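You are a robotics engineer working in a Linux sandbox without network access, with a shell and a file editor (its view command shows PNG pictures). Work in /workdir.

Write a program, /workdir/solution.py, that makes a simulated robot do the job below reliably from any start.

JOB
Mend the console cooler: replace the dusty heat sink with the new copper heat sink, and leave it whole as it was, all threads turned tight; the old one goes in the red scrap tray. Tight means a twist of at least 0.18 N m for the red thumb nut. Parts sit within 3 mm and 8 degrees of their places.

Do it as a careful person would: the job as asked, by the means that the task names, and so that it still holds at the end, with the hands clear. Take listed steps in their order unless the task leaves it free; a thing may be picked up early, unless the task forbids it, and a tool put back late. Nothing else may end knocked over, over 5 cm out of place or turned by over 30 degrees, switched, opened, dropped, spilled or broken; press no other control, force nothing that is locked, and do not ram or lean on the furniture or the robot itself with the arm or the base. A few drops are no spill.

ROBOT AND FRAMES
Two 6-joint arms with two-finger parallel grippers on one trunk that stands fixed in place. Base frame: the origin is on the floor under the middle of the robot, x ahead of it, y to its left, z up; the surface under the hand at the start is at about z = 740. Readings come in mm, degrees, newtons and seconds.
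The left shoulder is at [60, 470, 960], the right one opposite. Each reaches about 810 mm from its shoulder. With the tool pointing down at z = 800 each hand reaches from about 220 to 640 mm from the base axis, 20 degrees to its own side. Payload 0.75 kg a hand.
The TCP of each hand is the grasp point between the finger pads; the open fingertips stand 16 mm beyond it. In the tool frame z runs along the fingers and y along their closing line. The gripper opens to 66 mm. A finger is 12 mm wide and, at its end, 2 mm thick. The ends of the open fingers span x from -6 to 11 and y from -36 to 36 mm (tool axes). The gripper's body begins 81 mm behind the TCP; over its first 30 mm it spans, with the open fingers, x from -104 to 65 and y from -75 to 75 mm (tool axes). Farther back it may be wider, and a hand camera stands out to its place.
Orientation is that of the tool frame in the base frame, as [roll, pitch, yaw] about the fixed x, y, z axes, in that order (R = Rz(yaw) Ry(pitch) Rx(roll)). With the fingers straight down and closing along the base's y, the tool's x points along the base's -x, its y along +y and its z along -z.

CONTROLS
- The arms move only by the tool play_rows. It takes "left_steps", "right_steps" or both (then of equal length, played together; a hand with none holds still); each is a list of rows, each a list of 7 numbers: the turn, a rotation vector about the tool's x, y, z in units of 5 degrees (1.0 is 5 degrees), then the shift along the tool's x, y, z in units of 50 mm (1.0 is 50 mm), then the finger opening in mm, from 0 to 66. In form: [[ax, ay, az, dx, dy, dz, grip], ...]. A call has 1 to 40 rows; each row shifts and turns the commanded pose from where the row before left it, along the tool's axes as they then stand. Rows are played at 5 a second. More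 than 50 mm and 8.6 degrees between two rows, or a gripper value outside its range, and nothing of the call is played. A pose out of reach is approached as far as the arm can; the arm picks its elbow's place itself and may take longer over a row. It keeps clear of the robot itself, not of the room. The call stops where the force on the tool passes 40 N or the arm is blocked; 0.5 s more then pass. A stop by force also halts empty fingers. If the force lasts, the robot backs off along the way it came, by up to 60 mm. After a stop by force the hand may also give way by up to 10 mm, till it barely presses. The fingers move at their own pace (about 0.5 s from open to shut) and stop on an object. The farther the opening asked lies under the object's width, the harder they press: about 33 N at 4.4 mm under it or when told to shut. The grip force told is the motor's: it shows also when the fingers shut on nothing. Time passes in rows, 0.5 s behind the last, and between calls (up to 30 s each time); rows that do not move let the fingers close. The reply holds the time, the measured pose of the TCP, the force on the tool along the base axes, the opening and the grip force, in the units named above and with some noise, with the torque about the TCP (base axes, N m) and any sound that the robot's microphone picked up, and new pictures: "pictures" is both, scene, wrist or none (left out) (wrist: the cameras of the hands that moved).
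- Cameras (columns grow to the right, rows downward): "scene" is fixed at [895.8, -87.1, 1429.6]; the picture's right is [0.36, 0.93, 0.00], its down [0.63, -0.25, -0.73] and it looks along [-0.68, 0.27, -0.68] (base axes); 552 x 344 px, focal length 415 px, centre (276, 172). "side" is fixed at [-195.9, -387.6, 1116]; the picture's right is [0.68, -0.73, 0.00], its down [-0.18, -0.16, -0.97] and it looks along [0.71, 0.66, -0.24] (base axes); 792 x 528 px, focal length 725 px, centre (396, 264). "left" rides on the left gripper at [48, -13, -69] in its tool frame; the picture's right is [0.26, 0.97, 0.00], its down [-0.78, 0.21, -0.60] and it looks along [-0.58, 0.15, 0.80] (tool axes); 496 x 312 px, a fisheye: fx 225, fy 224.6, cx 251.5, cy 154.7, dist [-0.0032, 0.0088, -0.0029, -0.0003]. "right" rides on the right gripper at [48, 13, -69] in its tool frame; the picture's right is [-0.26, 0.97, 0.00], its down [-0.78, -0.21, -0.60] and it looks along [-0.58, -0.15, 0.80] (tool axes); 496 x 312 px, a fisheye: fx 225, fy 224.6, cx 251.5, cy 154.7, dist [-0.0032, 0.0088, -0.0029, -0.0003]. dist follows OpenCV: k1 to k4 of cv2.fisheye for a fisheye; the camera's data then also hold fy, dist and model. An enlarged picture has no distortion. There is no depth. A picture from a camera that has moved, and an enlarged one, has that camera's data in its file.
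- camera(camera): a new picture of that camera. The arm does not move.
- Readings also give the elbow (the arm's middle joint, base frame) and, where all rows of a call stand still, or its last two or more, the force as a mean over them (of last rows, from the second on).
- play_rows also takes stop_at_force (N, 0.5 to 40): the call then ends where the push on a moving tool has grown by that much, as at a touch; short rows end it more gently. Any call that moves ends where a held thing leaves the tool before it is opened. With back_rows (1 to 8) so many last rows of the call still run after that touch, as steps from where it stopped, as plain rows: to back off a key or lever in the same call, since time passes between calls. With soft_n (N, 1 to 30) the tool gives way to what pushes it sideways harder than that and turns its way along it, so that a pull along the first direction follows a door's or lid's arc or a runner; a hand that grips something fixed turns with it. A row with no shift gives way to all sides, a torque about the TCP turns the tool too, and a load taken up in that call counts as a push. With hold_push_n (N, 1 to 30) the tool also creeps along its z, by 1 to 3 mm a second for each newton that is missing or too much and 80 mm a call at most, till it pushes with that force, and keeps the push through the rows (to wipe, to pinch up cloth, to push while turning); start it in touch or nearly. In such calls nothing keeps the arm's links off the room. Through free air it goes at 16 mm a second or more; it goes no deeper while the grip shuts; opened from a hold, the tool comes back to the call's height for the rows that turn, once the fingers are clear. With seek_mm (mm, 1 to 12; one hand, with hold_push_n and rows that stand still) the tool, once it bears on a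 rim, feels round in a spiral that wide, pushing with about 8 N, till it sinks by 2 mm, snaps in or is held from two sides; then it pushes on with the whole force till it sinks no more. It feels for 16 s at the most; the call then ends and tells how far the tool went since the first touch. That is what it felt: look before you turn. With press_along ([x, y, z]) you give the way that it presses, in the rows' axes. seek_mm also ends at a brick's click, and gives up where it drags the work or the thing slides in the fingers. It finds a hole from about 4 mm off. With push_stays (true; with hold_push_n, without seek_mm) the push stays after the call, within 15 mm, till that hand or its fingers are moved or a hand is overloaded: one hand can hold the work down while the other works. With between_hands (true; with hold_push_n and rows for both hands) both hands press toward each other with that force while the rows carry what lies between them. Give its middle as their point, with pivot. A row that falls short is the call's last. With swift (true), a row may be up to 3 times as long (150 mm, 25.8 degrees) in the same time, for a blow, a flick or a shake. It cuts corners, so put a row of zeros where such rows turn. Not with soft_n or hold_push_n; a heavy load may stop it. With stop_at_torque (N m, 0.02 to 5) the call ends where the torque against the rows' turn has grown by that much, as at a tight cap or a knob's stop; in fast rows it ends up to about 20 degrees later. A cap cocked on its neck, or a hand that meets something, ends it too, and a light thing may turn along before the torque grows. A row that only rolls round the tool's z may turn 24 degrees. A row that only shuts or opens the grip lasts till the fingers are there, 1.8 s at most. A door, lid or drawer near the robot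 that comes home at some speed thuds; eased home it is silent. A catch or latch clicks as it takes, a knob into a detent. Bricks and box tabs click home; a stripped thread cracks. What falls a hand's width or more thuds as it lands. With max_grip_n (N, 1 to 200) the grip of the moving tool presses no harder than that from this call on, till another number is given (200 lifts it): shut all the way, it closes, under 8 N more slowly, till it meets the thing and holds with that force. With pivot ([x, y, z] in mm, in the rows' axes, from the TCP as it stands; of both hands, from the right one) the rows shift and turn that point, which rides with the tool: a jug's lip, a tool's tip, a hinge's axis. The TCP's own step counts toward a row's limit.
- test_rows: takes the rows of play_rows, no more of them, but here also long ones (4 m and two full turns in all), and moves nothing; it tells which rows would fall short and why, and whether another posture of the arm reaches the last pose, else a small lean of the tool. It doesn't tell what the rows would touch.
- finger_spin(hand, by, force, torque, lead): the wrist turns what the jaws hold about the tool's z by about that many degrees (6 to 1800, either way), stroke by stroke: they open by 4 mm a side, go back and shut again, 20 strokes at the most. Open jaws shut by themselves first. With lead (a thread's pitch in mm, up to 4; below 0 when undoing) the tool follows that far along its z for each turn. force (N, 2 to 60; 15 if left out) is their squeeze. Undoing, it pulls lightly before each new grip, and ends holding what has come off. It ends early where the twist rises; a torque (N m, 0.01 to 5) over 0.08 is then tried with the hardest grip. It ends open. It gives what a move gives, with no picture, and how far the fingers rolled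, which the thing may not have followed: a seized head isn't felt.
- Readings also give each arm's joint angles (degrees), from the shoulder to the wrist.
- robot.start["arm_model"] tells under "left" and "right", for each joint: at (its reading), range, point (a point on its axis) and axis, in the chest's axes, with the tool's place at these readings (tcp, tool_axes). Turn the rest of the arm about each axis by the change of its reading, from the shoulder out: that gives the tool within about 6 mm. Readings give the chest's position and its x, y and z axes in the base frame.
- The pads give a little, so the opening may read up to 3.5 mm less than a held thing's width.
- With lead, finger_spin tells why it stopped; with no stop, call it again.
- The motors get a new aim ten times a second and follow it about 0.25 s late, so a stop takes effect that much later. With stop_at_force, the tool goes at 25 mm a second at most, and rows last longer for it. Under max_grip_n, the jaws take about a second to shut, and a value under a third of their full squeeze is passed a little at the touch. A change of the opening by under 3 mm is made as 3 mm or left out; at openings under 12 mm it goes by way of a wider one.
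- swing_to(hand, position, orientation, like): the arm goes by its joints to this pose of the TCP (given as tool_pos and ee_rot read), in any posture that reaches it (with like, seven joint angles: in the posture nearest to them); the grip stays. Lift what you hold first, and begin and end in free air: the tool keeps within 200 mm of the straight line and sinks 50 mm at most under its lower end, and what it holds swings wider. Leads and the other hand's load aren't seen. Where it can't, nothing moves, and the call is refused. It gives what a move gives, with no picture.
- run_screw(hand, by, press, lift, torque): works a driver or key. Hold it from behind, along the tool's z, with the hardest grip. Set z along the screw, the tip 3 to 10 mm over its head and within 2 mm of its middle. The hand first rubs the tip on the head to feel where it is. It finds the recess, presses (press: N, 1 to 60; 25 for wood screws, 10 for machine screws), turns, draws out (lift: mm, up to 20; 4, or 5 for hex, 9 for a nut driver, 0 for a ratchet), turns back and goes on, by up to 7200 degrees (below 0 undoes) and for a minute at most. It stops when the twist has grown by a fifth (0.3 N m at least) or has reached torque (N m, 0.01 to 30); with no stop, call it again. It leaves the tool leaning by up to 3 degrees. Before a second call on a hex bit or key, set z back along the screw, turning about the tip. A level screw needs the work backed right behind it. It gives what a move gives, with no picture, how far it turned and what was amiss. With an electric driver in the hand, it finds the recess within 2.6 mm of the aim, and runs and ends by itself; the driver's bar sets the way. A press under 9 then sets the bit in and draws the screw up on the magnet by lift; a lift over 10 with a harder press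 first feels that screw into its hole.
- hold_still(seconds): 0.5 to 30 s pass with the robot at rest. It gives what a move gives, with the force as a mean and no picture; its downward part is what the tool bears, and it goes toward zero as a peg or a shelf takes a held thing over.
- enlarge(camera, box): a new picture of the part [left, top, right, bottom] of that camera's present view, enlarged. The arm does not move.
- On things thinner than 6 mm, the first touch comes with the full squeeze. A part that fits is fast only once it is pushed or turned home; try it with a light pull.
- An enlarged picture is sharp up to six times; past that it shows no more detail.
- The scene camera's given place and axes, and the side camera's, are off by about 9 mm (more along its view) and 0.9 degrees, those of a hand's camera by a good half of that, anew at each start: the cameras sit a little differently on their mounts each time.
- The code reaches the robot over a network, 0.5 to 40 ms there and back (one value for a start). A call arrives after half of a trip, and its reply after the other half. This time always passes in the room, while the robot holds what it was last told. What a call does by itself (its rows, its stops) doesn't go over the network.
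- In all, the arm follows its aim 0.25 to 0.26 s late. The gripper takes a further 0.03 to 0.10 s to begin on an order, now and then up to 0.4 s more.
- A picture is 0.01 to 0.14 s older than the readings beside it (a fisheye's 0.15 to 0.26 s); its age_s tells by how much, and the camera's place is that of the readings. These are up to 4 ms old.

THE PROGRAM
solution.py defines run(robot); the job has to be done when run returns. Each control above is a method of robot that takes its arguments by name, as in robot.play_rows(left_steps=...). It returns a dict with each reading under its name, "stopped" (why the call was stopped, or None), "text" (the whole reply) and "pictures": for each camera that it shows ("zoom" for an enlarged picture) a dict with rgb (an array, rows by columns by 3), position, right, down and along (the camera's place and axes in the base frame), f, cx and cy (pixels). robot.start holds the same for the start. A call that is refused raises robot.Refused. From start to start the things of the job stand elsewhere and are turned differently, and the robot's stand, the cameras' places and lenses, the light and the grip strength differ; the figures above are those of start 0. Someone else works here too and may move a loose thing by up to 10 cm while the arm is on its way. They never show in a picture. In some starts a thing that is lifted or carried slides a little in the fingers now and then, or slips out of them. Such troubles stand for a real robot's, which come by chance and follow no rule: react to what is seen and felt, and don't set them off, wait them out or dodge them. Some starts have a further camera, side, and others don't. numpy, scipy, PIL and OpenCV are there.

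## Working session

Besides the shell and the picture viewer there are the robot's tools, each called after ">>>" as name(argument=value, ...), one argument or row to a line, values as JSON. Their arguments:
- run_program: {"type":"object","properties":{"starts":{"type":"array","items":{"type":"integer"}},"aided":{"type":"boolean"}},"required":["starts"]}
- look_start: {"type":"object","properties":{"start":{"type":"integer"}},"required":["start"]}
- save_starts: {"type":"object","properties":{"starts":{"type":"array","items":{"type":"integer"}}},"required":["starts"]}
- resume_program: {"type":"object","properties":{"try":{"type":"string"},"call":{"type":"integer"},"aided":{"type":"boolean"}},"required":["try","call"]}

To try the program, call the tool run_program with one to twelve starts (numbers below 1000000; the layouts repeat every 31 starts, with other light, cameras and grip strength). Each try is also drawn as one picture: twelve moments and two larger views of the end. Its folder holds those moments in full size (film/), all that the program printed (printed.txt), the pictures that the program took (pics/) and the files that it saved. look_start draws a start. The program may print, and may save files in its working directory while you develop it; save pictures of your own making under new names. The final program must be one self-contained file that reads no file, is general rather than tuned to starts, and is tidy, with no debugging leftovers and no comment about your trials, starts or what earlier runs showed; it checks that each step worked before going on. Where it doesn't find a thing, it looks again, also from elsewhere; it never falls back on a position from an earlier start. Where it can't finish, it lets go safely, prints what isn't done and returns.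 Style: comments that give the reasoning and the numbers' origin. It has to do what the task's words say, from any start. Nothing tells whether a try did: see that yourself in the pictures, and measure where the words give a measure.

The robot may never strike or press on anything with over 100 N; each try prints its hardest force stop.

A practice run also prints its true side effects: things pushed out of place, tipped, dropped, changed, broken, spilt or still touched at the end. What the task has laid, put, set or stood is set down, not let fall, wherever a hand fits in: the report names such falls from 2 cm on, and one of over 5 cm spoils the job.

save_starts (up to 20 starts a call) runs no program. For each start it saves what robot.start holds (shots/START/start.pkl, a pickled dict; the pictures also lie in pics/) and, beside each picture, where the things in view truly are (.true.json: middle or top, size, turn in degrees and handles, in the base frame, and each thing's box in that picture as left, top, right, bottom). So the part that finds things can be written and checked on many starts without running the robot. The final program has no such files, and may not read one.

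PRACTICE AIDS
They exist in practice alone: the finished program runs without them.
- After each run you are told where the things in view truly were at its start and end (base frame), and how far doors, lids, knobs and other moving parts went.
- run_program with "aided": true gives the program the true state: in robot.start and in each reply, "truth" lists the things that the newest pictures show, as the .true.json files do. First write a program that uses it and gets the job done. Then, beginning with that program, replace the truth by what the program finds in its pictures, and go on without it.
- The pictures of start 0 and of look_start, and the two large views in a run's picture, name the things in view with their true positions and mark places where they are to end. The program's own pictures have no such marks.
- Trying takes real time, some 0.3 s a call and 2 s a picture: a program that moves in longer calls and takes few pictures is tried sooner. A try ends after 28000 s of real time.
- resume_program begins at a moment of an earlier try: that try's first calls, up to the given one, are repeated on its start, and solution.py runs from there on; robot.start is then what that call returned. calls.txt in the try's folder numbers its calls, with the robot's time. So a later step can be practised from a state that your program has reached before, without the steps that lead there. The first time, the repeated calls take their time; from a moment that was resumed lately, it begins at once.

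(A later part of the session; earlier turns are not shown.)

```bash
cd /workdir/dev; cat p9_job.py
```

```text
# ---------------------------------------------------------------------------
# The job
# ---------------------------------------------------------------------------

CARRY = BOARD + 122         # a carried part's foot passes over the nuts on their studs
GRIP = 20                   # N: firm for parts of a few hundred grams, and harmless to the fins
END_ROLL = 166              # a stroke on a nut runs from one such roll to the other
PITCH = 1.0                 # of the studs' thread
TIGHT = 0.28                # N m: 0.18 are asked for; the wrist's friction blurs that by 0.1


class Job(Planner):

    # --- feeling the way down ---

    def lower(self, T, heights):
        """Goes down through the heights over the pose. Where it bears, it tells how high it is.

        Each stage starts from the measured pose, which keeps the hand on its line. Bearing on
        something, the hand stays over its aim and the force grows by about 3 N a millimetre.
        """
        arm = self.arm
        for height in heights:
            step = np.clip(norm(raised(T, height)[:3, 3] - arm.tool[:3, 3]) / 2, 1.5, 4)
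            done = arm.move(raised(T, height), step=step, free=False)
            self.check_held()
            over = arm.tool[2, 3] - T[2, 3]
            if not done or over - height + (arm.push - 3) / 3 > 4:
                arm.play([arm.slack()])
                return over
        return None

    def centre(self, T, within):
        """Friction leaves a move up to 3 mm off; a few more bring the hand nearer."""
        for _ in range(4):
            off = (inv(T) @ self.arm.tool)[:3, 3]
            if norm(off[:2]) < within and abs(off[2]) < 1.5:
                return
            self.go(T, step=4)

    def check_held(self):
        """Raises Lost if the fingers no longer hold the part."""
        thing = self.held
        if thing and abs(self.arm.opening + 0.7 - thing.size[1]) > 2.5:
            thing.T, self.held = self.arm.tool @ self.in_hand, None
            raise Lost(thing)

    def go(self, *poses, **options):
        try:
            super().go(*poses, **options)
        finally:
            self.check_held()

    def look_in_hand(self, with_console):
        view = self.arm.picture((100, 0, 400, 300))
        self.check_held()
        self.see_held(view)
        if with_console:
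            self.see_console(view)

    # --- picking up and putting down ---

    def take(self, thing, grasp):
        arm = self.arm
        arm.grip = OPEN
        self.travel(thing.T @ shift(z=50) @ grasp, CARRY + 19)
        for height, spread in ((50, 6.0), (18, 2.0)):
            if height < 50:
                arm.grip = opening_for(thing)
                self.go(thing.T @ shift(z=height) @ grasp, step=10)
            if not thing.seated:
                self.see(thing, spread)
            elif height < 50:
                self.look_at_console()
            if not self.can_hold(arm, thing, thing.T, grasp, -2, 0):
                raise Trouble(f'the {thing.name} cannot be gripped as planned')
        for height in (10, 5):
            self.go(thing.T @ shift(z=height) @ grasp, step=4)
        if self.lower(thing.T @ grasp, (2, 0)) is not None:
            raise Lost(thing)
        self.centre(thing.T @ grasp, 1.5)
        arm.play([arm.slack(), 0, 0], max_grip_n=GRIP)
        self.held, self.in_hand = thing, inv(grasp)
        self.check_held()
        seated, thing.seated = self.in_console(thing.T), False
        start = arm.tool
        free = thing.entry if seated else 0
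        for height in (3, 7, *np.arange(15, free + 15, 15)):
            self.go(raised(start, height), step=2 if height < 10 else 4, free=False)
        self.go(raised(start, free + 20), step=6, free=False)

    def carry(self, place, height):
        T = raised(place @ inv(self.in_hand), height)
        self.travel(T, CARRY + T[2, 3] - height - place[2, 3])

    def release(self):
        arm, thing = self.arm, self.held
        thing.T, self.held = arm.tool @ self.in_hand, None
        arm.play([opening_for(thing)])
        self.go(raised(arm.tool, 25), step=6)

    def lay(self, thing, place):
        """Sets the held thing down on the ground or in the tray."""
        in_tray = inv(self.tray.T) @ place
        self.carry(place, 60)
        self.look_in_hand(False)
        if norm(in_tray[:2, 3]) < 40:
            self.see(self.tray, 6.0)
            place = self.tray.T @ in_tray
        T = place @ inv(self.in_hand)
        self.go(raised(T, 25), step=8)
        over = self.lower(T, (12, 5, *range(2, -11, -3)))
        if over is None or over > 7:
            raise Trouble(f'the {thing.name} did not land where the ground should be')
        self.release()

    def seat(self, thing, place):
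        """Puts the held part into the console.

        Part and console are measured in one picture, so most errors of the hand cancel. Chamfers
        and pointed pins take up 1.5 mm. If the part still bears on a rim, it is lifted and tried
        again, later a little to each side.
        """
        in_console, rest = inv(self.console.T) @ place, THREAD * (thing in self.nuts)
        self.carry(place, thing.entry + 14)
        for aside in ((0, 0), (0, 0), (1.2, 0), (-1.2, 0), (0, 1.2), (0, -1.2)):
            self.look_in_hand(True)
            place = self.console.T @ shift(*aside) @ in_console
            T = place @ inv(self.in_hand)
            if not self.can_hold(self.arm, thing, place, inv(self.in_hand), -2, 0):
                break
            for height in (9, 6, 4, 3.5, 3, 3, 3):
                self.go(raised(T, thing.entry + height), step=3)
                miss = apply(self.arm.tool @ self.in_hand, thing.marks) - apply(place, thing.marks)
                if height <= 4 and np.abs(miss[:, :2]).max() < 0.6:
                    break
            entering = thing.entry + np.arange(1, -8, -2)
            over = self.lower(T, [*entering[entering > rest + 4], *np.arange(entering[-1] - 6, rest + 4, -6),
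                                  *(rest + np.arange(3, -8, -2))])
            if over is not None and abs(over - rest) < 2.5:
                self.release()
                return
            self.go(raised(T, thing.entry + 12), step=4, free=False)
        raise Trouble(f'the {thing.name} will not go into its place')

    def check_seated(self, thing, place):
        """Whether the part lies in its seat; its pose is noted either way."""
        in_console = inv(self.console.T) @ place @ shift(z=THREAD * (thing in self.nuts))
        view = self.look_at_console()
        seat = self.console.T @ in_console
        fit = self.fit(view, thing, [seat], (2, 2, 2) + (0.5 if thing in self.nuts else 2,) * 3)
        if fit.share < thing.least:
            raise Lost(thing)
        off = six(inv(seat) @ fit.T)
        thing.seated = norm(off[:2]) < 2.2 and abs(off[2]) < 2.2 and norm(off[3:]) < 4
        thing.T = seat if thing.seated else fit.T
        return thing.seated

    def transfer(self, thing, goals=None):
        """Brings the thing to one of the poses that goals() lists, or else to a free spot."""
        for _ in range(8):
            try:
                arm, grasp, place, last = self.plan(thing, goals and goals())
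                if arm is not self.arm:     # its calibration shifts what is noted: plan anew
                    self.use(arm)
                    continue
                self.take(thing, grasp)
                if self.in_console(place):
                    place = min(goals(), key=lambda goal: norm(six(inv(place) @ goal)))
                    self.seat(thing, place)
                    last = self.check_seated(thing, place)
                else:
                    self.lay(thing, place)
                if last:
                    return
            except Trouble as trouble:
                self.recover(trouble)
        raise Trouble(f'the {thing.name} could not be put where it belongs')

    def recover(self, trouble):
        print('Trying again:', trouble)
        raise trouble

    # --- the thumb nuts ---

    def spin_pose(self, arm, nut, roll):
        """The grasp for turning a nut. At the end of its reach the hand leans a little; the round
        nut then rolls between the pads as in a universal joint."""
        head = apply(nut.T, (0, 0, 9))
        for lean in range(13):
            T = leaned(nut.T @ grasp_of(nut, 0, 0) @ shift(0.5), head, SHOULDER[arm.side], lean)
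            if all(arm.reaches(raised(arm.rolled(T, 0), height), 2) for height in (0, 25)):
                return arm.rolled(T, roll), lean
        return None, np.inf

    def rise_of(self, nut):
        """How far the nut is taken to stand over its seat."""
        return (inv(self.console.T @ nut.seat) @ nut.T)[2, 3]

    def see_nut(self, nut, turned=0.0):
        """Notes the nut's rise. One picture tells it to 0.6 mm, so it is blended with what the
        turn since the last picture should have done."""
        rise = min(self.rise_of(nut) - turned / 360 * PITCH, THREAD)
        view = self.look_at_console()
        seat = self.console.T @ nut.seat
        fit = self.fit(view, nut, [raised(seat, rise)], (1, 1, 2, 0.3, 0.3, 1))
        if fit.share < nut.least:
            raise Lost(nut)
        seen = (inv(seat) @ fit.T)[2, 3] + 0.35     # against the shaded side, it fits that much low
        nut.T = raised(seat, rise + 0.4 * (seen - rise))
        return seen

    def come_to(self, nut, roll):
        self.use(min(self.arms, key=lambda arm: self.spin_pose(arm, nut, 0)[1]
                     + (0 if arm.calibrated else 4) + 0.5 * (arm is not self.arm)))
        T, _ = self.spin_pose(self.arm, nut, roll)
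        if T is None:
            raise Trouble(f'the {nut.name} is out of reach')
        self.arm.grip = opening_for(nut)
        self.travel(raised(T, 25), CARRY + 19)
        self.look_at_console()
        for height in (14, 7, 3):
            self.go(raised(self.spin_pose(self.arm, nut, roll)[0], height), step=4)

    def stroke(self, nut, by, force, step=23.8, **options):
        """One turn of the wrist on the nut; by > 0 does it up. Tells how far it went. The hand is
        centred anew each time, since a nut that is held off the axis creeps out of the pads."""
        arm, start = self.arm, -np.sign(by) * END_ROLL
        self.centre(self.spin_pose(arm, nut, start)[0], 0.8)
        arm.play([arm.slack(), 0, 0], max_grip_n=force)
        if abs(arm.opening + 0.7 - nut.size[1]) > 2.5:
            raise Lost(nut)
        arm.play(arm.rolls(start, start + by, step), **options)
        turned = arm.read_q[5] - start
        arm.play([opening_for(nut) - 5, *arm.rolls(arm.read_q[5], start)])
        self.see_nut(nut, turned)
        return turned

    def undo(self, nut):
        self.come_to(nut, END_ROLL)
        spare = 2
        for count in range(14):
            spare -= self.rise_of(nut) > THREAD - 1.3
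            self.stroke(nut, -2 * END_ROLL, 12 if count else 25)
            if not spare:
                nut.T = self.console.T @ nut.seat @ shift(z=THREAD)
                self.go(raised(self.arm.tool, 20), step=6)
                return
        raise Trouble(f'the {nut.name} does not come off')

    def run_down(self, nut):
        self.come_to(nut, -END_ROLL)
        for _ in range(12):
            by = 360 * (self.rise_of(nut) - 0.2) / PITCH
            if by < 90:
                self.go(raised(self.arm.tool, 20), step=6)
                return
            self.stroke(nut, min(by, 2 * END_ROLL), 12)
        raise Trouble(f'the {nut.name} does not go down its thread')

    def tighten(self, nut):
        pass

    # --- the whole job ---

    def keep_spots(self):
        """The largest parts choose first, lest the small ones break up the room."""
        for part in (self.collar, self.dusty, self.bar, self.fan, *self.nuts):
            part.spot = next(self.parking(self.arm, part, grasp_of(part, 0, 0), 2.0), None)

    def steps(self):
        yield 'look the workplace over', lambda: (self.survey(), self.keep_spots())
        for nut in self.nuts:
            yield f'undo the {nut.name}', lambda: self.undo(nut)
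            yield f'take off the {nut.name}', lambda: self.transfer(nut)
        for part in (self.bar, self.fan, self.collar):
            yield f'take off the {part.name}', lambda: self.transfer(part)
        yield 'put the dusty heat sink in the tray', lambda: self.transfer(self.dusty, self.tray_places)
        for part in (self.copper, self.collar, self.fan, self.bar):
            yield f'fit the {part.name}', lambda: self.transfer(part, lambda: self.seats(part))
        for nut in self.nuts:
            yield f'put on the {nut.name}', lambda: self.transfer(nut, lambda: self.seats(nut))
            yield f'run down the {nut.name}', lambda: self.run_down(nut)
        yield 'tighten the thumb nuts', lambda: self.tighten(nut)
```

```bash
cd /workdir/dev; cat p0_head.py p1_pose.py p5_kin.py p6_arm.py
```

```text
import itertools

import numpy as np
import cv2
from numpy.linalg import inv
from scipy import ndimage
from scipy.optimize import least_squares
from scipy.spatial import ConvexHull
from scipy.spatial.transform import Rotation


# ---------------------------------------------------------------------------
# Poses: 4 x 4 matrices, millimetres and degrees
# ---------------------------------------------------------------------------

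def pose(xyz=(0, 0, 0), turn=(0, 0, 0)):
    """Pose from a position and a rotation vector."""
    T = np.eye(4)
    T[:3, :3] = Rotation.from_rotvec(np.array(turn, float), degrees=True).as_matrix()
    T[:3, 3] = xyz
    return T


def shift(x=0.0, y=0.0, z=0.0):
    return pose((x, y, z))


def rot_x(angle):
    return pose(turn=(angle, 0, 0))


def rot_y(angle):
    return pose(turn=(0, angle, 0))


def rot_z(angle):
    return pose(turn=(0, 0, angle))


def apply(T, points):
    return np.asarray(points, float) @ T[:3, :3].T + T[:3, 3]


def turn_of(T):
    return Rotation.from_matrix(T[:3, :3]).as_rotvec(degrees=True)


def six(T):
    """Position and rotation vector in one row; pose(*np.split(row, 2)) undoes it."""
    return np.concatenate([T[:3, 3], turn_of(T)])


def yaw_of(T):
    return np.degrees(np.arctan2(T[1, 0] - T[0, 1], T[0, 0] + T[1, 1]))


def tilt_of(T):
    return np.degrees(np.arccos(np.clip(T[2, 2], -1, 1)))


def wrap(angle, period=360.0):
    return (angle + period / 2) % period - period / 2


def norm(v):
    return float(np.linalg.norm(v))



# ---------------------------------------------------------------------------
# The arms' geometry (lengths and ranges as robot.start["arm_model"] gives them)
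# ---------------------------------------------------------------------------

SHOULDER = {'left': np.array([60.0, 470.0, 960.0]), 'right': np.array([60.0, -470.0, 960.0])}
UPPER_ARM, ELBOW_OFFSET, FOREARM, HAND = 300.0, 59.55, 300.0, 199.7


def forward(side, q):
    """Tool pose for azimuth, shoulder, elbow, forearm roll, wrist pitch and tool roll."""
    T = shift(*SHOULDER[side]) @ rot_z(q[0]) @ rot_y(q[1]) @ shift(ELBOW_OFFSET, 0, UPPER_ARM)
    T = T @ rot_y(q[2] - 90) @ shift(FOREARM) @ rot_x(q[3]) @ rot_y(q[4]) @ rot_x(q[5])
    return T @ shift(HAND) @ rot_y(90)


def wrist_of(side, T):
    return T[:3, 3] - HAND * T[:3, 2] - SHOULDER[side]


def joints(side, T):
    """The joint angles, elbow up, that give the tool pose T."""
    wrist = wrist_of(side, T)
    upper, span = np.hypot(ELBOW_OFFSET, UPPER_ARM), norm(wrist)

    def angle(a, b, opposite):
        return np.degrees(np.arccos(np.clip((a * a + b * b - opposite ** 2) / (2 * a * b), -1, 1)))

    crank = np.degrees(np.arctan2(ELBOW_OFFSET, UPPER_ARM))
    azimuth = np.degrees(np.arctan2(wrist[1], wrist[0]))
    shoulder = np.degrees(np.arccos(wrist[2] / span)) - angle(span, upper, FOREARM) - crank
    elbow = 180 - angle(upper, FOREARM, span) + crank
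    rest = inv(rot_z(azimuth) @ rot_y(shoulder + elbow - 90)) @ T @ rot_y(-90)
    return np.array([azimuth, shoulder, elbow,
                     *Rotation.from_matrix(rest[:3, :3]).as_euler('XYX', degrees=True)])


def jacobian(side, q):
    """Shift (mm) and turn (degrees) of the TCP, in base axes, per degree of each joint."""
    here, columns = forward(side, q), []
    for step in 0.01 * np.eye(6):
        there = forward(side, q + step)
        columns.append(np.r_[there[:3, 3] - here[:3, 3], turn_of(there @ inv(here))] / 0.01)
    return np.array(columns).T


def between(A, B, share):
    """The pose that share of the way from A to B."""
    T = A @ pose(turn=share * turn_of(inv(A) @ B))
    T[:3, 3] = A[:3, 3] + share * (B[:3, 3] - A[:3, 3])
    return T


# ---------------------------------------------------------------------------
# One arm: moving it exactly in spite of friction and of wrong joint zeros
# ---------------------------------------------------------------------------

# Friction lets each joint trail its aim. Reading minus aim, in degrees, while the joint turns
# up (first row) and down (second row), as measured; each arm refines its own copy as it goes.
LAG = np.array([[-0.1, -0.25, -0.5, 0.0, -0.2, -0.1],
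                [0.2, 1.25, 0.2, 0.3, 0.3, 0.3]])
OPEN = 66.0
# The joints' ranges. Wrist pitch is kept over 12 degrees: near 0 the two rolls line up and race.
LOWEST = np.array([-170, -100, 5, -150, 12, -169])
HIGHEST = np.array([170, 69.5, 170, 150, 123, 169])
REACH = 595.0               # of the wrist from the shoulder; the robot stops at 597


class Trouble(Exception):
    """A step that did not work."""


class Lost(Trouble):
    """A thing is not where it should be."""

    def __init__(self, thing):
        super().__init__(f'the {thing.name} is not where it was')
        self.thing = thing


class Arm:
    def __init__(self, robot, side):
        self.robot, self.side = robot, side
        self.zeros = np.zeros(6)            # true joint angles minus read ones
        self.lag = LAG.copy()
        self.grip = OPEN
        self.calibrated = False
        self.take(robot.start)
        self.aim = self.read.copy()         # the commanded pose, from which the next row starts
        self.lens = View(robot.start['pictures'][side])
        self.mount = inv(self.read) @ self.lens.told

    def take(self, reply):
        self.reply = reply
        self.read = shift(*reply[self.side + '_tool_pos'])
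        self.read[:3, :3] = Rotation.from_euler(
            'xyz', reply[self.side + '_ee_rot'], degrees=True).as_matrix()
        self.read_q = joints(self.side, self.read)
        self.opening = reply[self.side + '_opening']

    @property
    def tool(self):
        return forward(self.side, self.read_q + self.zeros)

    @property
    def camera(self):
        return self.tool @ self.mount

    @property
    def push(self):
        """The upward force on the tool. Friction alone gives about 3 N while it sinks."""
        return self.reply[self.side + '_force'][2]

    def reaches(self, T, spare=0.0):
        """Whether the pose can be taken, with spare mm of reach and degrees of roll left."""
        if norm(wrist_of(self.side, T)) > REACH + 5:
            return False
        q = joints(self.side, T) - self.zeros
        return (norm(wrist_of(self.side, forward(self.side, q))) < REACH - spare
                and (q > LOWEST).all() and (q < HIGHEST).all() and abs(q[5]) < HIGHEST[5] - spare)

    def rolled(self, T, roll):
        """The pose turned about its z, so that the last joint reads roll."""
        return T @ rot_z(roll + self.zeros[5] - joints(self.side, T)[5])

    def within_reach(self, T):
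        """The pose, drawn level towards the shoulder if it lies too far out."""
        x, y, z = wrist_of(self.side, T)
        excess = max(0.0, 1 - np.sqrt(REACH ** 2 - z * z) / np.hypot(x, y))
        return shift(-excess * x, -excess * y) @ T

    def play(self, aims, **options):
        """Plays rows through the aims: poses, or numbers that set the grip. True if all ran."""
        rows = []
        for aim in aims:
            if np.isscalar(aim):
                self.grip = float(aim)
                rows.append([0.0] * 6 + [self.grip])
                continue
            start, whole = self.aim, six(inv(self.aim) @ aim)
            pure_roll = norm(whole[:5]) < 1e-6
            count = int(max(norm(whole[:3]) / 49, norm(whole[3:]) / (23.9 if pure_roll else 8.5))) + 1
            for k in range(count):
                stage = between(start, aim, (k + 1) / count)
                step, self.aim = six(inv(self.aim) @ stage), stage
                rows.append([*(step[3:] / 5).tolist(), *(step[:3] / 50).tolist(), self.grip])
        for k in range(0, len(rows), 40):
            self.take(self.robot.play_rows(**{self.side + '_steps': rows[k:k + 40]}, **options))
            if self.reply['stopped']:       # the robot then takes its reading as the aim
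                self.aim = self.read.copy()
                return False
        return True

    def move(self, *poses, step=30.0, free=True, **options):
        """Moves the true tool along straight lines through the poses, step mm a row.

        Each joint's aim leads by its lag, so that the tool itself keeps to the line. A move
        through free air tells what the lags are.
        """
        here, q = self.tool, self.read_q
        lag = q - joints(self.side, self.aim)
        aims, run = [], np.zeros(6)
        for T in map(self.within_reach, poses):
            # The tool's roll goes by its joint, which cannot pass its stop.
            q0, q1 = joints(self.side, here), joints(self.side, T)
            count = int(max(norm(T[:3, 3] - here[:3, 3]) / step,
                            np.abs(q1 - q0).max() / min(7.0, step))) + 1
            for share in np.arange(1, count + 1) / count:
                stage = between(here @ rot_z(-q0[5]), T @ rot_z(-q1[5]), share)
                wanted = joints(self.side, self.within_reach(stage))
                wanted[5] = q0[5] + share * (q1[5] - q0[5])
                change = wanted - self.zeros - q
                q = q + change
                run = np.where(run * change > 0, run + change, change)
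                lag = np.where(np.abs(run) < 0.03, lag, np.where(run > 0, *self.lag))
                aims.append(forward(self.side, q - lag))
            here = T
        done = self.play(aims, **options)
        miss = np.where(np.abs(run) < 0.03, 0, self.read_q - q)
        if done and np.abs(miss).max() > 3:     # more than any lag: the robot has cut the aim short
            self.aim = self.read.copy()
            return False
        if done and free:
            self.lag += miss * np.where([run > 0, run < 0], 0.55, 0.25)
            self.lag = np.clip(self.lag, LAG - 1, LAG + 1)
        return done

    def rolls(self, start, end, step=23.8):
        """Aims that turn the last joint alone from one reading to the other."""
        base = self.aim @ rot_z(-joints(self.side, self.aim)[5])
        return [base @ rot_z(angle)
                for angle in np.linspace(start, end, int(abs(end - start) / step) + 2)[1:]]

    def slack(self):
        """The aim that leaves each joint in the middle of its friction, pressing on nothing."""
        return forward(self.side, self.read_q - self.lag.mean(0))

    def picture(self, box=None):
        """A picture of the hand's camera, enlarged to the box. Its pose is the calibrated one."""
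        # A picture is up to 0.26 s older than the readings, so the arm has to be at rest.
        self.take(self.robot.hold_still(seconds=0.5))
        if box is None:
            view = View(self.robot.camera(camera=self.side)['pictures'][self.side])
        else:
            view = View(self.robot.enlarge(camera=self.side, box=list(box))['pictures']['zoom'])
        view.pose = self.camera
        return view
```

```bash
cd /workdir/dev; cat p7_eyes.py
```

```text
# ---------------------------------------------------------------------------
# The workplace: where everything is, and how that is found out
# ---------------------------------------------------------------------------

HIGH = 1040.0               # the TCP's height for looking round: over the leaflet's top
FOUND = 0.5                 # share of a thing's edges that a fit has to find


def upright(point, yaw=0.0):
    """Tool pose with the fingers straight down."""
    return shift(*point) @ rot_z(yaw) @ rot_y(180)


def raised(T, by):
    return shift(z=by) @ T


def leaned(T, point, towards, angle):
    """T turned about the point, so that what is above the point leans towards a place."""
    axis = np.cross((0, 0, 1), np.asarray(towards) - point)
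    return shift(*point) @ pose(turn=angle * axis / norm(axis)) @ shift(*-np.asarray(point)) @ T


class Workplace:
    def __init__(self, robot):
        self.robot = robot
        self.arms = [Arm(robot, 'left'), Arm(robot, 'right')]
        self.arm = None         # the one at work; the other waits at its own side
        self.things = make_things()
        (self.board, self.console, self.tray, self.dusty, self.copper,
         self.collar, self.fan, self.bar, *self.nuts) = self.things
        for part in (self.dusty, self.collar, self.fan, self.bar, *self.nuts):
            part.seated = True
        self.held = None        # the thing in the fingers
        self.in_hand = None     # and its pose in the tool's frame
        self.fixtures = [(stand_shape(), np.eye(4))]
        self.leaflet = None     # its pose
        # Bare ground, in cells of 2 mm in the board's frame: from the board's near edge (the
        # table ends there) to behind the leaflet's foot, and 140 mm beyond either end.
        self.xs, self.ys = np.arange(-450.0, 451, 2), np.arange(-120.0, 341, 2)
        self.bare, self.seen = np.zeros((2, len(self.ys), len(self.xs)), bool)

    # --- getting about ---

    def go(self, *poses, **options):
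        """Moves the working arm through free air."""
        if not self.arm.move(*poses, **options):
            raise Trouble(f'the {self.arm.side} arm was stopped: {self.arm.reply["stopped"]}')

    def go_home(self, arm):
        self.arm = arm
        home = upright((300, np.sign(SHOULDER[arm.side][1]) * 380, HIGH))
        self.travel(arm.rolled(home, 0), HIGH)

    def use(self, arm):
        """Makes this the working arm, and calibrates it as soon as the console is known."""
        if arm is not self.arm:
            self.go_home(self.arm)
            self.arm = arm
        if not arm.calibrated and self.console.T is not None:
            self.calibrate()

    def travel(self, T, level):
        """Up to the level, across, and down to the pose; round the leaflet's corner if need be."""
        way = [raised(end, max(level - end[2, 3], 0)) for end in (self.arm.tool, T)]
        if self.leaflet is not None and level < HIGH - 1:
            behind = [max(apply(inv(self.leaflet), end[:3, 3])[1] + 30, 0) for end in way]
            way[1:1] = [shift(*-depth * self.leaflet[:3, 1]) @ end
                        for depth, end in zip(behind, way) if depth]
        self.go(*way, T)

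    def view_pose(self, arm, point, height, yaw=None, roll=0.0, lean=0):
        """A pose, leaning no more than it must, that shows the point clear of the fingers.

        The view is free between the tool's own direction and 29 degrees from it. The point is
        put at 14 degrees; the camera sits 48 mm beside the TCP and 69 mm behind it.
        """
        for angle in range(lean, 46, 3):
            far = (height - point[2]) / np.cos(np.radians(angle))
            T = leaned(upright(point + (0, 0, far), yaw or 0.0), point, SHOULDER[arm.side], angle)
            for T in [arm.rolled(T, roll)] if yaw is None else [T, T @ rot_z(180)]:
                T = T @ shift(0.25 * (far + 69) - 48)
                if arm.reaches(T, 5):
                    return T
        return None

    # --- seeing things ---

    def place(self, thing, T):
        """Notes a thing's pose. What sits in the console goes with it."""
        if thing is self.console:
            for part in self.things:
                if part.seated:
                    part.T = T @ (part.seat if part.T is None else inv(thing.T) @ part.T)
        thing.T = T

    def in_front(self):
        """The fingers and what they hold, as fit_shape takes what may hide a thing."""
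        hand = inv(self.arm.mount)
        return ([(fingers_shape(self.arm.opening), hand, 1.5)]
                + ([(self.held.shape, hand @ self.in_hand, 1.5)] if self.held else []))

    def screens(self, view, thing):
        """All that may hide the thing: the hand, and whatever reaches higher than its foot."""
        foot = -np.inf if thing.T is None else thing.T[2, 3] + 2
        return self.in_front() + [
            (other.shape, inv(view.pose) @ other.T, 0.0) for other in self.things[1:]
            if other not in (thing, self.held) and other.T is not None
            and other.T[2, 3] + other.size[2] > foot]

    def close_up(self, points, margin):
        """A picture enlarged on the points, with margin mm round them."""
        lens = self.arm.lens
        points = apply(inv(self.arm.camera), points)
        pixels, size = lens.project(points), np.array(lens.rgb.shape[1::-1])
        scale = lens.f / np.linalg.norm(points, axis=1).mean()
        # A field of less than 125 mm would show ridges and bevels that the shapes lack.
        side = min(max(np.ptp(pixels, axis=0).max() + 2 * margin * scale, 125 * scale), size[1])
        corner = np.clip((pixels.min(0) + pixels.max(0) - side) / 2, 0, size - side)
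        return self.arm.picture([int(c) for c in (*corner, *(corner + side))])

    def fit(self, view, thing, guesses, sigma):
        """The best fit of the thing from any of the guesses, in the base frame."""
        others = self.screens(view, thing)

        def attempt(guess, sigma):
            T = inv(view.pose) @ guess
            return fit_shape(view, thing.shape, T, T @ shift(z=thing.size[2]), sigma, others)

        best = max((attempt(guess, sigma) for guess in guesses), key=lambda fit: fit.share)
        if thing in (self.dusty, self.copper):      # the fit may have locked on one fin off
            best = max([attempt(view.pose @ best.T @ shift(k * FIN_PITCH), np.minimum(sigma, 1.5))
                        for k in (-1, 0, 1)], key=lambda fit: fit.share)
        elif max(sigma[:3]) > 4:
            best = attempt(view.pose @ best.T, np.minimum(sigma, 2.5))
        best.T = view.pose @ best.T
        return best

    def see_console(self, view, spread=3.0):
        """Takes the console's pose from the picture: it is loose, and slides easily."""
        for sigma in (spread, 10.0):
            fit = self.fit(view, self.console, [self.console.T],
                           (sigma, sigma, 1.5, 0.4, 0.4, sigma / 2))
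            if fit.share > FOUND:
                return self.place(self.console, fit.T)
        raise Lost(self.console)

    def see(self, thing, spread):
        """Takes a close look at a thing that should lie within spread mm of where it is noted."""
        view = self.close_up(apply(thing.T, thing.corners()), 2 * spread + 5)
        turn = np.degrees(2 * spread / norm(thing.size[:2]))
        tilt = 0.5 if thing in self.nuts else 2
        fit = self.fit(view, thing, [thing.T], (spread, spread, 1, tilt, tilt, turn))
        if fit.share < thing.least:
            raise Lost(thing)
        # A fit's tilt is uncertain by a degree or two; so little means that it lies flat.
        flat = shift(*fit.T[:3, 3]) @ rot_z(yaw_of(fit.T))
        top = shift(z=thing.size[2])
        self.place(thing, fit.T if tilt_of(fit.T) > 4 else shift(*(fit.T @ top - flat @ top)[:3, 3]) @ flat)

    def see_held(self, view):
        """Where the thing sits in the fingers. It can slide, and turn about their closing line."""
        thing, hand = self.held, inv(self.arm.mount)
        others = self.in_front()[:1]
        for spread in (2.0, 6.0):
            pitch = spread * (0.3 if thing in self.nuts else 2)     # a nut's tilt hardly shows
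            fits = [fit_shape(view, thing.shape, hand @ self.in_hand @ shift(k * FIN_PITCH),
                              hand @ shift(3, 0, 12), (spread, 0.5, spread, 0.5, pitch, 1), others)
                    for k in ((0, -1, 1) if thing in (self.dusty, self.copper) else (0,))]
            fit = max(fits, key=lambda fit: fit.share)
            if fit.share > thing.least:
                self.in_hand = inv(hand) @ fit.T
                return
        raise Trouble(f'the {thing.name} does not show in the fingers')

    def look_at_console(self):
        view = self.close_up(apply(self.console.T, self.console.corners()), 0)
        self.see_console(view)
        return view

    # --- finding things ---

    def level_at(self, point):
        """The height of the ground there."""
        if self.board.T is None:
            return BOARD
        on_board = np.abs(apply(inv(self.board.T), point)[:2]) < self.board.size[:2] / 2
        return BOARD if on_board.all() else TABLE

    def candidates(self, view, thing, middle, radius, screens=()):
        cell = 3.0 if thing.size[0] > 200 else 2.0 if radius > 250 else 1.5
        span = np.arange(-radius, radius, cell)
        level = TABLE if thing is self.board else BOARD
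        top = TopView(view, shift(*middle[:2], level + thing.size[2]), span, span, screens)
        return top.matches(thing)

    def spot(self, view, thing, middle, radius=240, least=0.05):
        """Whether the thing shows in the working hand's wide picture. If so, it is noted."""
        for score, guess in self.candidates(view, thing, middle, radius, self.in_front()):
            twin = [nut for nut in self.nuts if thing in self.nuts and nut is not thing]
            if score < least or any(norm(nut.T[:2, 3] - guess[:2, 3]) < 20 for nut in twin):
                continue
            if thing is not self.board:
                guess[2, 3] = self.level_at(guess[:3, 3])
            close = view if thing is self.board else self.close_up(apply(guess, thing.corners()), 25)
            guesses, sigma = [guess], (6, 6, 3, 1, 1, 4)
            if thing is self.console:       # the arm is not calibrated yet, and either way may fit
                guesses, sigma = [guess, guess @ rot_z(180)], (10, 10, 10, 3, 3, 4)
            elif thing in (self.dusty, self.copper):
                guesses, sigma = [guess @ rot_z(30 * k) for k in range(6)], (6, 6, 3, 6, 6, 10)
            fit = self.fit(close, thing, guesses, sigma)
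            if fit.share > thing.least:
                if thing.T is not None:     # of its like-looking poses, the one nearest the last
                    turned = yaw_of(inv(fit.T) @ thing.T)
                    fit.T = fit.T @ rot_z(turned - wrap(turned, thing.period))
                self.place(thing, fit.T)
                return True
        return False

    def places_to_look(self, thing):
        """Where it was, then where the fixed cameras see its like, then all over."""
        if thing.T is not None:
            yield thing.T[:3, 3]
        self.go_home(self.arm)
        for name in ('scene', 'side'):
            if name in self.robot.start['pictures']:
                view = View(self.robot.camera(camera=name)['pictures'][name])
                view.pose = view.told
                yield from (T[:3, 3] for _, T in self.candidates(view, thing, (400, 0), 500)[:2])
        yield from ((x, y, BOARD) for x in (330, 500) for y in (0, -250, 250, -450, 450))

    def find(self, thing):
        for point in self.places_to_look(thing):
            point = np.array((*point[:2], BOARD))
            nearest = min(self.arms, key=lambda arm: norm(SHOULDER[arm.side] - point))
            if not self.held and not (self.arm.calibrated
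                                      and self.view_pose(self.arm, point, HIGH) is not None):
                self.use(nearest)
            T = self.view_pose(self.arm, point, HIGH)
            if T is not None:
                self.travel(T, HIGH)
                if self.spot(self.arm.picture(), thing, point):
                    return
        raise Trouble(f'the {thing.name} is nowhere to be seen')

    # --- calibration ---

    def calibrate(self):
        """Finds where the camera sits on the hand, and the errors of the joints' zeros.

        The fingers give the first. The second follows from views of the console from all
        round, for it lies level and still. The second arm is fitted to the first one's console.
        """
        arm, console = self.arm, self.console
        known = any(other.calibrated for other in self.arms)
        start, mount, sights = shift(*console.T[:2, 3], BOARD) @ rot_z(yaw_of(console.T)), None, []

        def misfits(x):
            C, lens = start @ pose(x[12:15], (0, 0, x[15])), mount @ pose(x[6:9], x[9:12])
            # A degree counts as 3 mm, which it is at the distance of the views.
            gaps = [six(inv(forward(arm.side, q + x[:6])) @ C @ inv(lens @ T)) * (1, 1, 1, 3, 3, 3)
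                    for q, T in sights]
            trust = (0.7, 0.7, 0.7, 0.5) if known else (50, 50, 0.7, 20)
            return np.concatenate([*gaps, x / np.r_[[5] * 6, [1] * 3, [0.5] * 3, trust]])

        for x, height, roll, lean in ((0, 230, 0, 0), (-30, 215, 100, 0), (40, 175, -60, 9),
                                      (0, 190, -150, 0), (0, 165, 20, 0)):
            T = self.view_pose(arm, apply(console.T, (x, 0, 30)), BOARD + height, None, roll, lean)
            if T is None:
                continue
            self.travel(T, BOARD + 165)
            if mount is None:
                mount = arm.mount = self.see_fingers()
            view = self.close_up(apply(console.T, console.corners()), 10)
            # Errors of the joints turn the whole view about the hand.
            seen, hand = inv(view.pose) @ console.T, inv(arm.mount)
            for spread in (12 if len(sights) < 2 else 5, 2.5):
                self.place(console, view.pose @ seen)
                fit = fit_shape(view, console.shape, seen, hand, [spread] * 3 + [spread / 4] * 3,
                                self.screens(view, console))
                seen = fit.T
            if fit.share > FOUND:
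                sights.append((arm.read_q, seen))
            x = least_squares(misfits, np.zeros(16)).x
            arm.zeros, arm.mount = x[:6], mount @ pose(x[6:9], x[9:12])
            self.place(console, start @ pose(x[12:15], (0, 0, x[15])))
        if len(sights) < 3 or np.abs(misfits(x)).max() > 4:
            raise Lost(console)
        arm.calibrated = True

    def see_fingers(self):
        """The camera's pose on the hand. Its turn is told well, its place only to some mm."""
        arm = self.arm
        view, T = arm.picture((130, 50, 370, 290)), inv(arm.mount)
        for spread in (7, 2):
            fit = fit_shape(view, fingers_shape(min(arm.opening, OPEN)), T, T @ shift(*arm.mount[:3, 3]),
                            [spread] * 3 + [0.4] * 3)
            T = fit.T
        return inv(T) if fit.share > FOUND else arm.mount

    # --- the first look round ---

    def survey(self):
        for arm in self.arms:
            self.go_home(arm)
        self.find(self.console)
        self.use(self.arm)
        self.travel(self.view_pose(self.arm, self.console.T[:3, 3], HIGH, yaw_of(self.console.T) + 90),
                    HIGH)
        if not self.spot(self.arm.picture(), self.board, self.console.T[:3, 3], 520):
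            self.find(self.board)
        if self.board.T[0, 1] < 0:          # its y is to point away from the robot
            self.board.T = self.board.T @ rot_z(180)
        self.board.T = shift(*self.board.T[:2, 3], TABLE) @ rot_z(yaw_of(self.board.T))
        for x, y in ((-300, -10), (-60, 180), (260, 170), (220, 0)):
            point = apply(self.board.T, (x, y, 12))
            T = self.view_pose(self.arm, point, HIGH, yaw_of(self.board.T) + 90)
            if T is not None:
                self.travel(T, HIGH)
                view = self.arm.picture()
                self.map_ground(view)
                for thing in (self.tray, self.copper):
                    if thing.T is None:
                        self.spot(view, thing, point, least=0.12)
        self.bare = ndimage.binary_closing(np.pad(self.bare, 2, 'edge'))[2:-2, 2:-2]    # grain
        self.find_leaflet()
        for thing in (self.tray, self.copper):
            if thing.T is None:
                self.find(thing)

    def map_ground(self, view):
        """Adds what the picture shows to be bare board or bare mat: no edges, and their colour."""
        top = TopView(view, self.board.T @ shift(z=6), self.xs, self.ys, self.in_front())
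        x, y = np.meshgrid(self.xs, self.ys)
        plain = ndimage.binary_erosion(top.seen & (np.abs(top.edges) < 0.35), iterations=1, border_value=1)
        self.seen |= top.seen
        on_board = (np.abs(x) < 310) & (np.abs(y) < 120)
        for zone, colour in ((on_board, self.board.colour), (~on_board, (-0.2, 0.2, 4.5))):
            alike = plain & zone & (top.likeness(colour) > 0.25)
            if alike.any():
                usual = np.median(top.colour[alike], axis=0)
                self.bare |= plain & zone & (top.likeness(usual, (0.08, 0.08, 0.6)) > 0.25)

    def find_leaflet(self):
        """Its foot is the line behind the board with bare mat before it and none behind it."""
        covered = np.where(self.bare, -1, self.seen * 1) * (self.ys > 130)[:, None]
        across, back = np.mgrid[-200:201:20, -22.5:60:15].reshape(2, -1)
        x, y, yaw = np.mgrid[-200:201:10, 130:300:4, -24:25:2].reshape(3, -1, 1)
        spots = x + 1j * y + (across + 1j * back) * np.exp(1j * np.radians(yaw))
        cells = [(spots.imag - self.ys[0]) / 2, (spots.real - self.xs[0]) / 2]
        best = (ndimage.map_coordinates(covered, cells, order=0) @ np.sign(back)).argmax()
        self.leaflet = self.board.T @ pose((x[best, 0], y[best, 0], 0), (0, 0, yaw[best, 0]))
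        self.fixtures.append((leaflet_shape(), self.leaflet))
```

```bash
cd /workdir/dev; cat p8_plan.py p3_models.py
```

```text
# ---------------------------------------------------------------------------
# Planning: which arm, which grasp, and where a part is laid down
# ---------------------------------------------------------------------------

def grasp_of(thing, turn, lean):
    """The tool's pose in the thing's frame. It leans about the closing line, so the pads lie flat.

    The fingertips go down to 3 mm over a flat part's foot, and 10 mm down a heat sink, where the
    camera still clears the studs. A nut is held on the tool's axis, so that rolling spins it true;
    all else in the middle of the pads.
    """
    tips = max(3.0, thing.size[2] - 10 if thing.size[2] > 20 else 0) + 5 * abs(np.sin(np.radians(lean)))
    return (rot_z(turn) @ shift(z=tips) @ rot_y(180 + lean)
            @ shift(-0.5 if thing.period == 1 else -2.8, 0, -16))


def opening_for(thing):
    return min(thing.size[1] + 14, OPEN)


class Planner(Workplace):
    def clearance(self, arm, T, thing):
        """The room round the open hand at that pose, the thing it is after left aside."""
        hand = hand_shape(opening_for(thing), arm.mount[:3, 3])
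        room = apply(T, hand.corners)[:, 2].min() - TABLE
        for shape, place in self.fixtures + [(other.shape, other.T) for other in self.things
                                             if other is not thing and other.T is not None]:
            points = np.vstack([shape.edges_from((1000, 0, 0))[0][::2], shape.corners])
            room = min(room, hand.distance(apply(inv(T) @ place, points)),
                       shape.distance(apply(inv(place) @ T, hand.corners)))
        return room

    def can_hold(self, arm, thing, place, grasp, room=2.0, spare=4.0):
        """Whether the arm can hold the thing at that place, and lift it clear of it."""
        T = place @ grasp
        lift = 15 + (thing.entry if self.in_console(place) else 0)
        return (arm.reaches(T, spare) and arm.reaches(raised(T, lift), spare)
                and self.clearance(arm, T, thing) >= room)

    def in_console(self, place):
        return (np.abs(apply(inv(self.console.T), place[:3, 3])[:2]) < (108, 88)).all()

    def grasps(self, thing, places, room):
        """(arm, grasp, place) that suit any of the places: upright ones and the working arm first."""
        turns = range(0, 360, 30 if thing in self.nuts else 180)
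        choices = sorted(((abs(lean) + (0 if arm is self.arm else 6 if arm.calibrated else 14),
                           k, turn, lean) for k, arm in enumerate(self.arms) for turn in turns
                          for lean in range(-45, 46, 3)))
        for _, group in itertools.groupby(choices, key=lambda choice: choice[0]):
            options = [(self.arms[k], grasp_of(thing, turn, lean), place)
                       for _, k, turn, lean in group for place in places]
            options = [o for o in options if o[0].reaches(o[2] @ o[1])]
            options.sort(key=lambda o: abs(joints(o[0].side, o[2] @ o[1])[5]))
            yield from (o for o in options if self.can_hold(o[0], thing, o[2], o[1], room))

    def seats(self, thing):
        """Its poses in the console. The new sink may go either way round, a nut any way."""
        turns = range(0, 360, 30) if thing in self.nuts else (0, 180) if thing is self.copper else (0,)
        return [self.console.T @ thing.seat @ rot_z(turn) for turn in turns]

    def tray_places(self):
        """Poses on the tray's floor: in the middle, or drawn 14 mm towards a side or corner."""
        return [self.tray.T @ pose((x, y, 4), (0, 0, turn)) for x, y, step in
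                [(0, 0, 15)] + [(x, y, 90) for x in (-14, 14) for y in (-14, 14)]
                for turn in range(0, 360, step)]

    def free_spots(self, thing):
        """Poses on bare ground with room for the thing and the fingers, the handiest first."""
        free, to_board = self.bare.astype(np.uint8), inv(self.board.T)
        for other in self.things[1:]:
            for place in (other.T, other.spot):
                if other is not thing and place is not None:
                    size = other.size[:2] + (6, 6 if other in (self.console, self.tray) else 24)
                    corners = apply(to_board @ place, [(*c, 0) for c in rect(0, 0, *size)])[:, :2]
                    cv2.fillConvexPoly(free, np.int32((corners - (self.xs[0], self.ys[0])) / 2), 0)
        near = (self.console.T if thing.spot is None else thing.spot)[:2, 3]
        spots = []
        for turn in range(0, 180, 15):
            fits = []
            for margin in ((8, 24), (28, 44)):      # just enough, and with room to spare
                cells = apply(rot_z(turn), [(*c, 0) for c in rect(0, 0, *(thing.size[:2] + margin) / 2)])
                kernel = cv2.fillConvexPoly(np.zeros((91, 91), np.uint8), np.int32(cells[:, :2] + 45.5), 1)
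                fits.append(cv2.erode(free, kernel, borderType=cv2.BORDER_CONSTANT, borderValue=0))
            for row, column in 4 * np.argwhere(fits[0][::4, ::4]):
                point = apply(self.board.T, (self.xs[column], self.ys[row], 0))
                cost = norm(point[:2] - near) + (0 if fits[1][row, column] else 200)
                spots.append((cost, turn, *point[:2], self.level_at(point)))
        for _, turn, *point in sorted(spots):
            for half in (0, 180):
                yield pose(point, (0, 0, yaw_of(self.board.T) + turn + half))

    def parking(self, arm, thing, grasp, room):
        """Free spots where the arm can lay the thing down, with no roll near its stops."""
        for spot in self.free_spots(thing):
            if (arm.reaches(spot @ grasp, 25) and abs(joints(arm.side, spot @ grasp)[5]) < 150
                    and self.can_hold(arm, thing, spot, grasp, room)):
                yield spot

    def plan(self, thing, goals):
        """(arm, grasp, place, whether that is a goal) for the next move of the thing.

        With no goals, the place is a free spot. If no one grasp suits both where the thing lies
        and a goal, it is a free spot from which another grasp does.
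        """
        for room in (2.0, -2.0):
            holds = []
            for arm, grasp, _ in self.grasps(thing, [thing.T], room):
                holds.append((arm, grasp))
                if goals is None:
                    for spot in self.parking(arm, thing, grasp, room):
                        return arm, grasp, spot, True
                    continue
                for goal in sorted(goals, key=lambda goal: abs(joints(arm.side, goal @ grasp)[5])
                                   + 5 * norm(goal[:3, 3] - goals[0][:3, 3])):
                    if self.can_hold(arm, thing, goal, grasp, room):
                        return arm, grasp, goal, True
            onward = list(itertools.islice(self.grasps(thing, goals or [], room), 4))
            for arm, grasp in holds[:2] if onward else []:
                for spot in self.parking(arm, thing, grasp, room):
                    if any(self.can_hold(other, thing, spot, regrasp, room + 4, 12)
                           for other, regrasp, _ in onward):
                        return arm, grasp, spot, False
        raise Trouble(f'there is no way to move the {thing.name}')

# ---------------------------------------------------------------------------
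# The things of the job
#
# Sizes were measured in the hand cameras' pictures. Each thing's origin lies under its
# middle, at the level of its foot. The console's lies under the cooler, with x along the
# line of the two studs and y towards the four ports.
# ---------------------------------------------------------------------------

TABLE = 740.0               # height of the table's top; the job board lies on it
BOARD = TABLE + 12.0
STUD_X, STUD_TOP = 48.0, 98.0
THREAD = 5.6                # how far a nut rises till it is free; it then rests on the stud's tip
FIN_PITCH = 4.79


def console_shape():
    s = Shape(3.0)
    s.outline(rect(0, -5, 200, 150), 15)            # circuit board
    s.block(rect(0, -5, 216, 166), 0, 14.8)
    s.outline(rect(0, -5, 216, 166.2), 21.4)        # the shell's rim
    s.outline(rect(0, -5, 207.6, 157.8), 21.4)
    s.walls(rect(0, -5, 216, 166), rect(0, -5, 208, 158), 21.2)
    for x in (-30, -10, 10, 30):                    # memory chips
        s.outline(rect(x, -57, 14.3, 10.3), 15.8)
    for x in (-74.85, -47.9, 47.9, 74.85):          # ports
        s.outline(rect(x, 61, 17.6, 16.2), 24.5)
        s.block(rect(x, 61, 17.6, 16.2), 15, 24.5)
    for x, ys in ((-85.9, (25, -30, -45)), (85.9, (30, 15, -45))):      # capacitors
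        for y in ys:
            s.circle(x, y, 24.5, 3.65)
            s.block(ngon(x, y, 3.65), 15, 24.5)
    s.outline(square(61.1), 24.1)                   # the socket's frame and the processor in it
    s.walls(square(61.1), square(56), 24)
    s.outline(square(39.4), 16.7)
    s.outline(square(29.6), 18.1)
    for x in (-STUD_X, STUD_X):
        s.post(x, 0, 2.95, 20, STUD_TOP - 1.5)
        s.circle(x, 0, STUD_TOP, 2.0)
    return s


def sink_shape():
    s = Shape(1.5)
    s.block(square(54), 0, 32)
    s.outline(square(54), 0)
    for corner in square(54):
        s.line((*corner, 0), (*corner, 32))
    for k in range(12):
        s.outline(rect((k - 5.5) * FIN_PITCH, 0, 1.36, 54), 32)
    return s


def collar_shape():
    s = Shape(1.5)
    s.box(square(54), 0, 12)
    s.circle(0, 0, 12, 22.2)
    for side in (1, -1):
        s.box(rect(side * 42.25, 0, 30.5, 19.7), 2.1, 12)
        s.circle(side * STUD_X, 0, 12, 3.7)
        s.post(side * 20.1, side * 20.1, 1.95, 12, 17.5)        # pins that hold the fan
    return s


def fan_shape():
    s = Shape(1.5)
    s.prism(square(50), 0, 15)
    s.block(square(50), 0, 14.2)
    for x, y in square(40.2):
        s.circle(x, y, 15, 2.5)
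    s.circle(0, 0, 15, 23.8)
    s.circle(0, 0, 14.5, 8.55)                      # the sticker on the hub
    return s


def bar_shape():
    s = Shape(1.5)
    s.box(rect(0, 0, 117, 15.5), 0, 9)
    for x in (-STUD_X, STUD_X):
        s.circle(x, 0, 9, 3.8)
    return s


def nut_shape():
    """Its ridges stand only 0.3 mm off the mean circle, so it is taken as round."""
    s = Shape(0.7)
    for z, radius in ((15, 12.8), (4.5, 13.6), (15, 3.55)):
        s.circle(0, 0, z, radius)
    s.block(ngon(0, 0, 12.7, 24), 5, 15)
    return s


def tray_shape():
    s = Shape(3.0)
    for k in range(4):                              # the corners are round, so they are left out
        for half, z in ((49.7, 26.5), (49.0, 0)):
            s.line(*apply(rot_z(90 * k), [(half, -40, z), (half, 40, z)]))
    s.block(square(97), 0, 4)
    s.walls(square(97), square(94), 26.3)
    return s


def board_shape():
    s = Shape(8.0)
    s.outline(rect(0, 0, 620, 240), 12)
    s.block(rect(0, 0, 620, 240), 0, 11.8)
    return s


def fingers_shape(opening):
    """The two fingers in the tool's frame, with the outline that the hand's camera sees."""
    s = Shape(1.0)
    for side in (1, -1):
        def at(x, outward, z):
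            return x, side * (opening / 2 + outward), z

        s.line(at(-2.1, 0, 16), at(-19.8, 4.9, -34))
        s.line(at(-2.1, 0, 16), at(7.8, 0, 16))
        s.line(at(7.8, 2.0, 16), at(13.8, 15.0, -14))
        s.solid([at(-2.1, 0, 16), at(7.8, 0, 16), at(7.8, 2.0, 16), at(-2.1, 2.0, 16),
                 at(-19.8, 4.9, -34), at(17.8, 4.9, -34), at(17.8, 23.7, -34), at(-10, 23.7, -34)])
    return s


def hand_shape(opening, lens):
    """All of the hand that could touch something: fingers, body (as given) and camera."""
    s = fingers_shape(opening)
    s.block(rect(-19.5, 0, 169, 150), -200, -81)
    s.block(rect(lens[0], lens[1], 44, 44), -81, lens[2] + 6)
    return s


def stand_shape():
    """The robot's own stand: a slab that may overhang the table, and the arms' feet on it."""
    s = Shape(10.0)
    s.box(rect(0, 0, 384, 1200), 770, 833)
    for y in (-470, 470):
        s.box(ngon(60, y, 80), 833, 905)
    return s


def leaflet_shape():
    """The leaflet on its prop, leaning back from the middle of its foot."""
    s = Shape(10.0)
    s.solid([(x, y, z) for x in (-215, 215) for y, z in ((0, 0), (195, 0), (175, 265))])
    for x in (-215, 215):
        s.line((x, 0, 0), (x, 175, 265))
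    return s


class Thing:
    """Something on the table, and what is known of its place.

    size:   of its bounding box; the fingers close along its y.
    colour: of its top, as log(red / green), log(blue / green) and log(brightness).
    period: the turn about z after which it looks the same.
    seat:   its place in the console.
    marks:  the points of it that have to meet their mates: holes, or corners.
    entry:  how far over the seat these first meet.
    """

    def __init__(self, name, shape, size, colour, period, seat=None, marks=(), entry=0.0):
        self.name, self.shape, self.size, self.colour = name, shape, np.array(size, float), colour
        self.period, self.seat, self.entry = period, seat, entry
        self.least = 0.4 if period == 1 else 0.5    # share of its edges that a fit has to find
        self.marks = np.array([(*mark, 0.0) for mark in marks])
        self.T = None           # its pose, once it is found
        self.seated = False     # it sits in the console and moves with it
        self.spot = None        # the place kept free to lay it down

    def corners(self):
        return np.array([(*c, z) for c in rect(0, 0, *self.size[:2]) for z in (0, self.size[2])])


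def make_things():
    red, holes = (1.1, -0.15, 3.9), [(-STUD_X, 0), (STUD_X, 0)]
    sinks = [Thing(name, sink_shape(), (54, 54, 32), colour, 180, shift(z=19), square(54), 5)
             for name, colour in (('dusty heat sink', (0.2, -0.18, 3.7)),
                                  ('copper heat sink', (0.48, -0.33, 4.2)))]
    nuts = [Thing(name, nut_shape(), (27, 27, 15), red, 1, shift(x, 0, 87), [(0, 0)], 11)
            for name, x in (('first thumb nut', -STUD_X), ('second thumb nut', STUD_X))]
    return [
        Thing('job board', board_shape(), (620, 240, 12), (0.09, -0.03, 4.9), 180),
        Thing('console', console_shape(), (216, 176, 21.4), (-0.45, 0.28, 4.2), 360),
        Thing('scrap tray', tray_shape(), (100, 100, 26.5), red, 90),
        *sinks,
        Thing('air collar', collar_shape(), (115, 54, 12), (-0.38, 0.42, 4.4), 180,
              shift(z=51), holes, 45),
        Thing('fan', fan_shape(), (50, 50, 15), (0.04, -0.07, 3.2), 90,
              shift(z=63), [(20, 20), (-20, -20)], 8),
        Thing('clamp bar', bar_shape(), (117, 16, 9), (0.04, -0.04, 4.8), 180,
              shift(z=78), holes, 20),
        *nuts]
```

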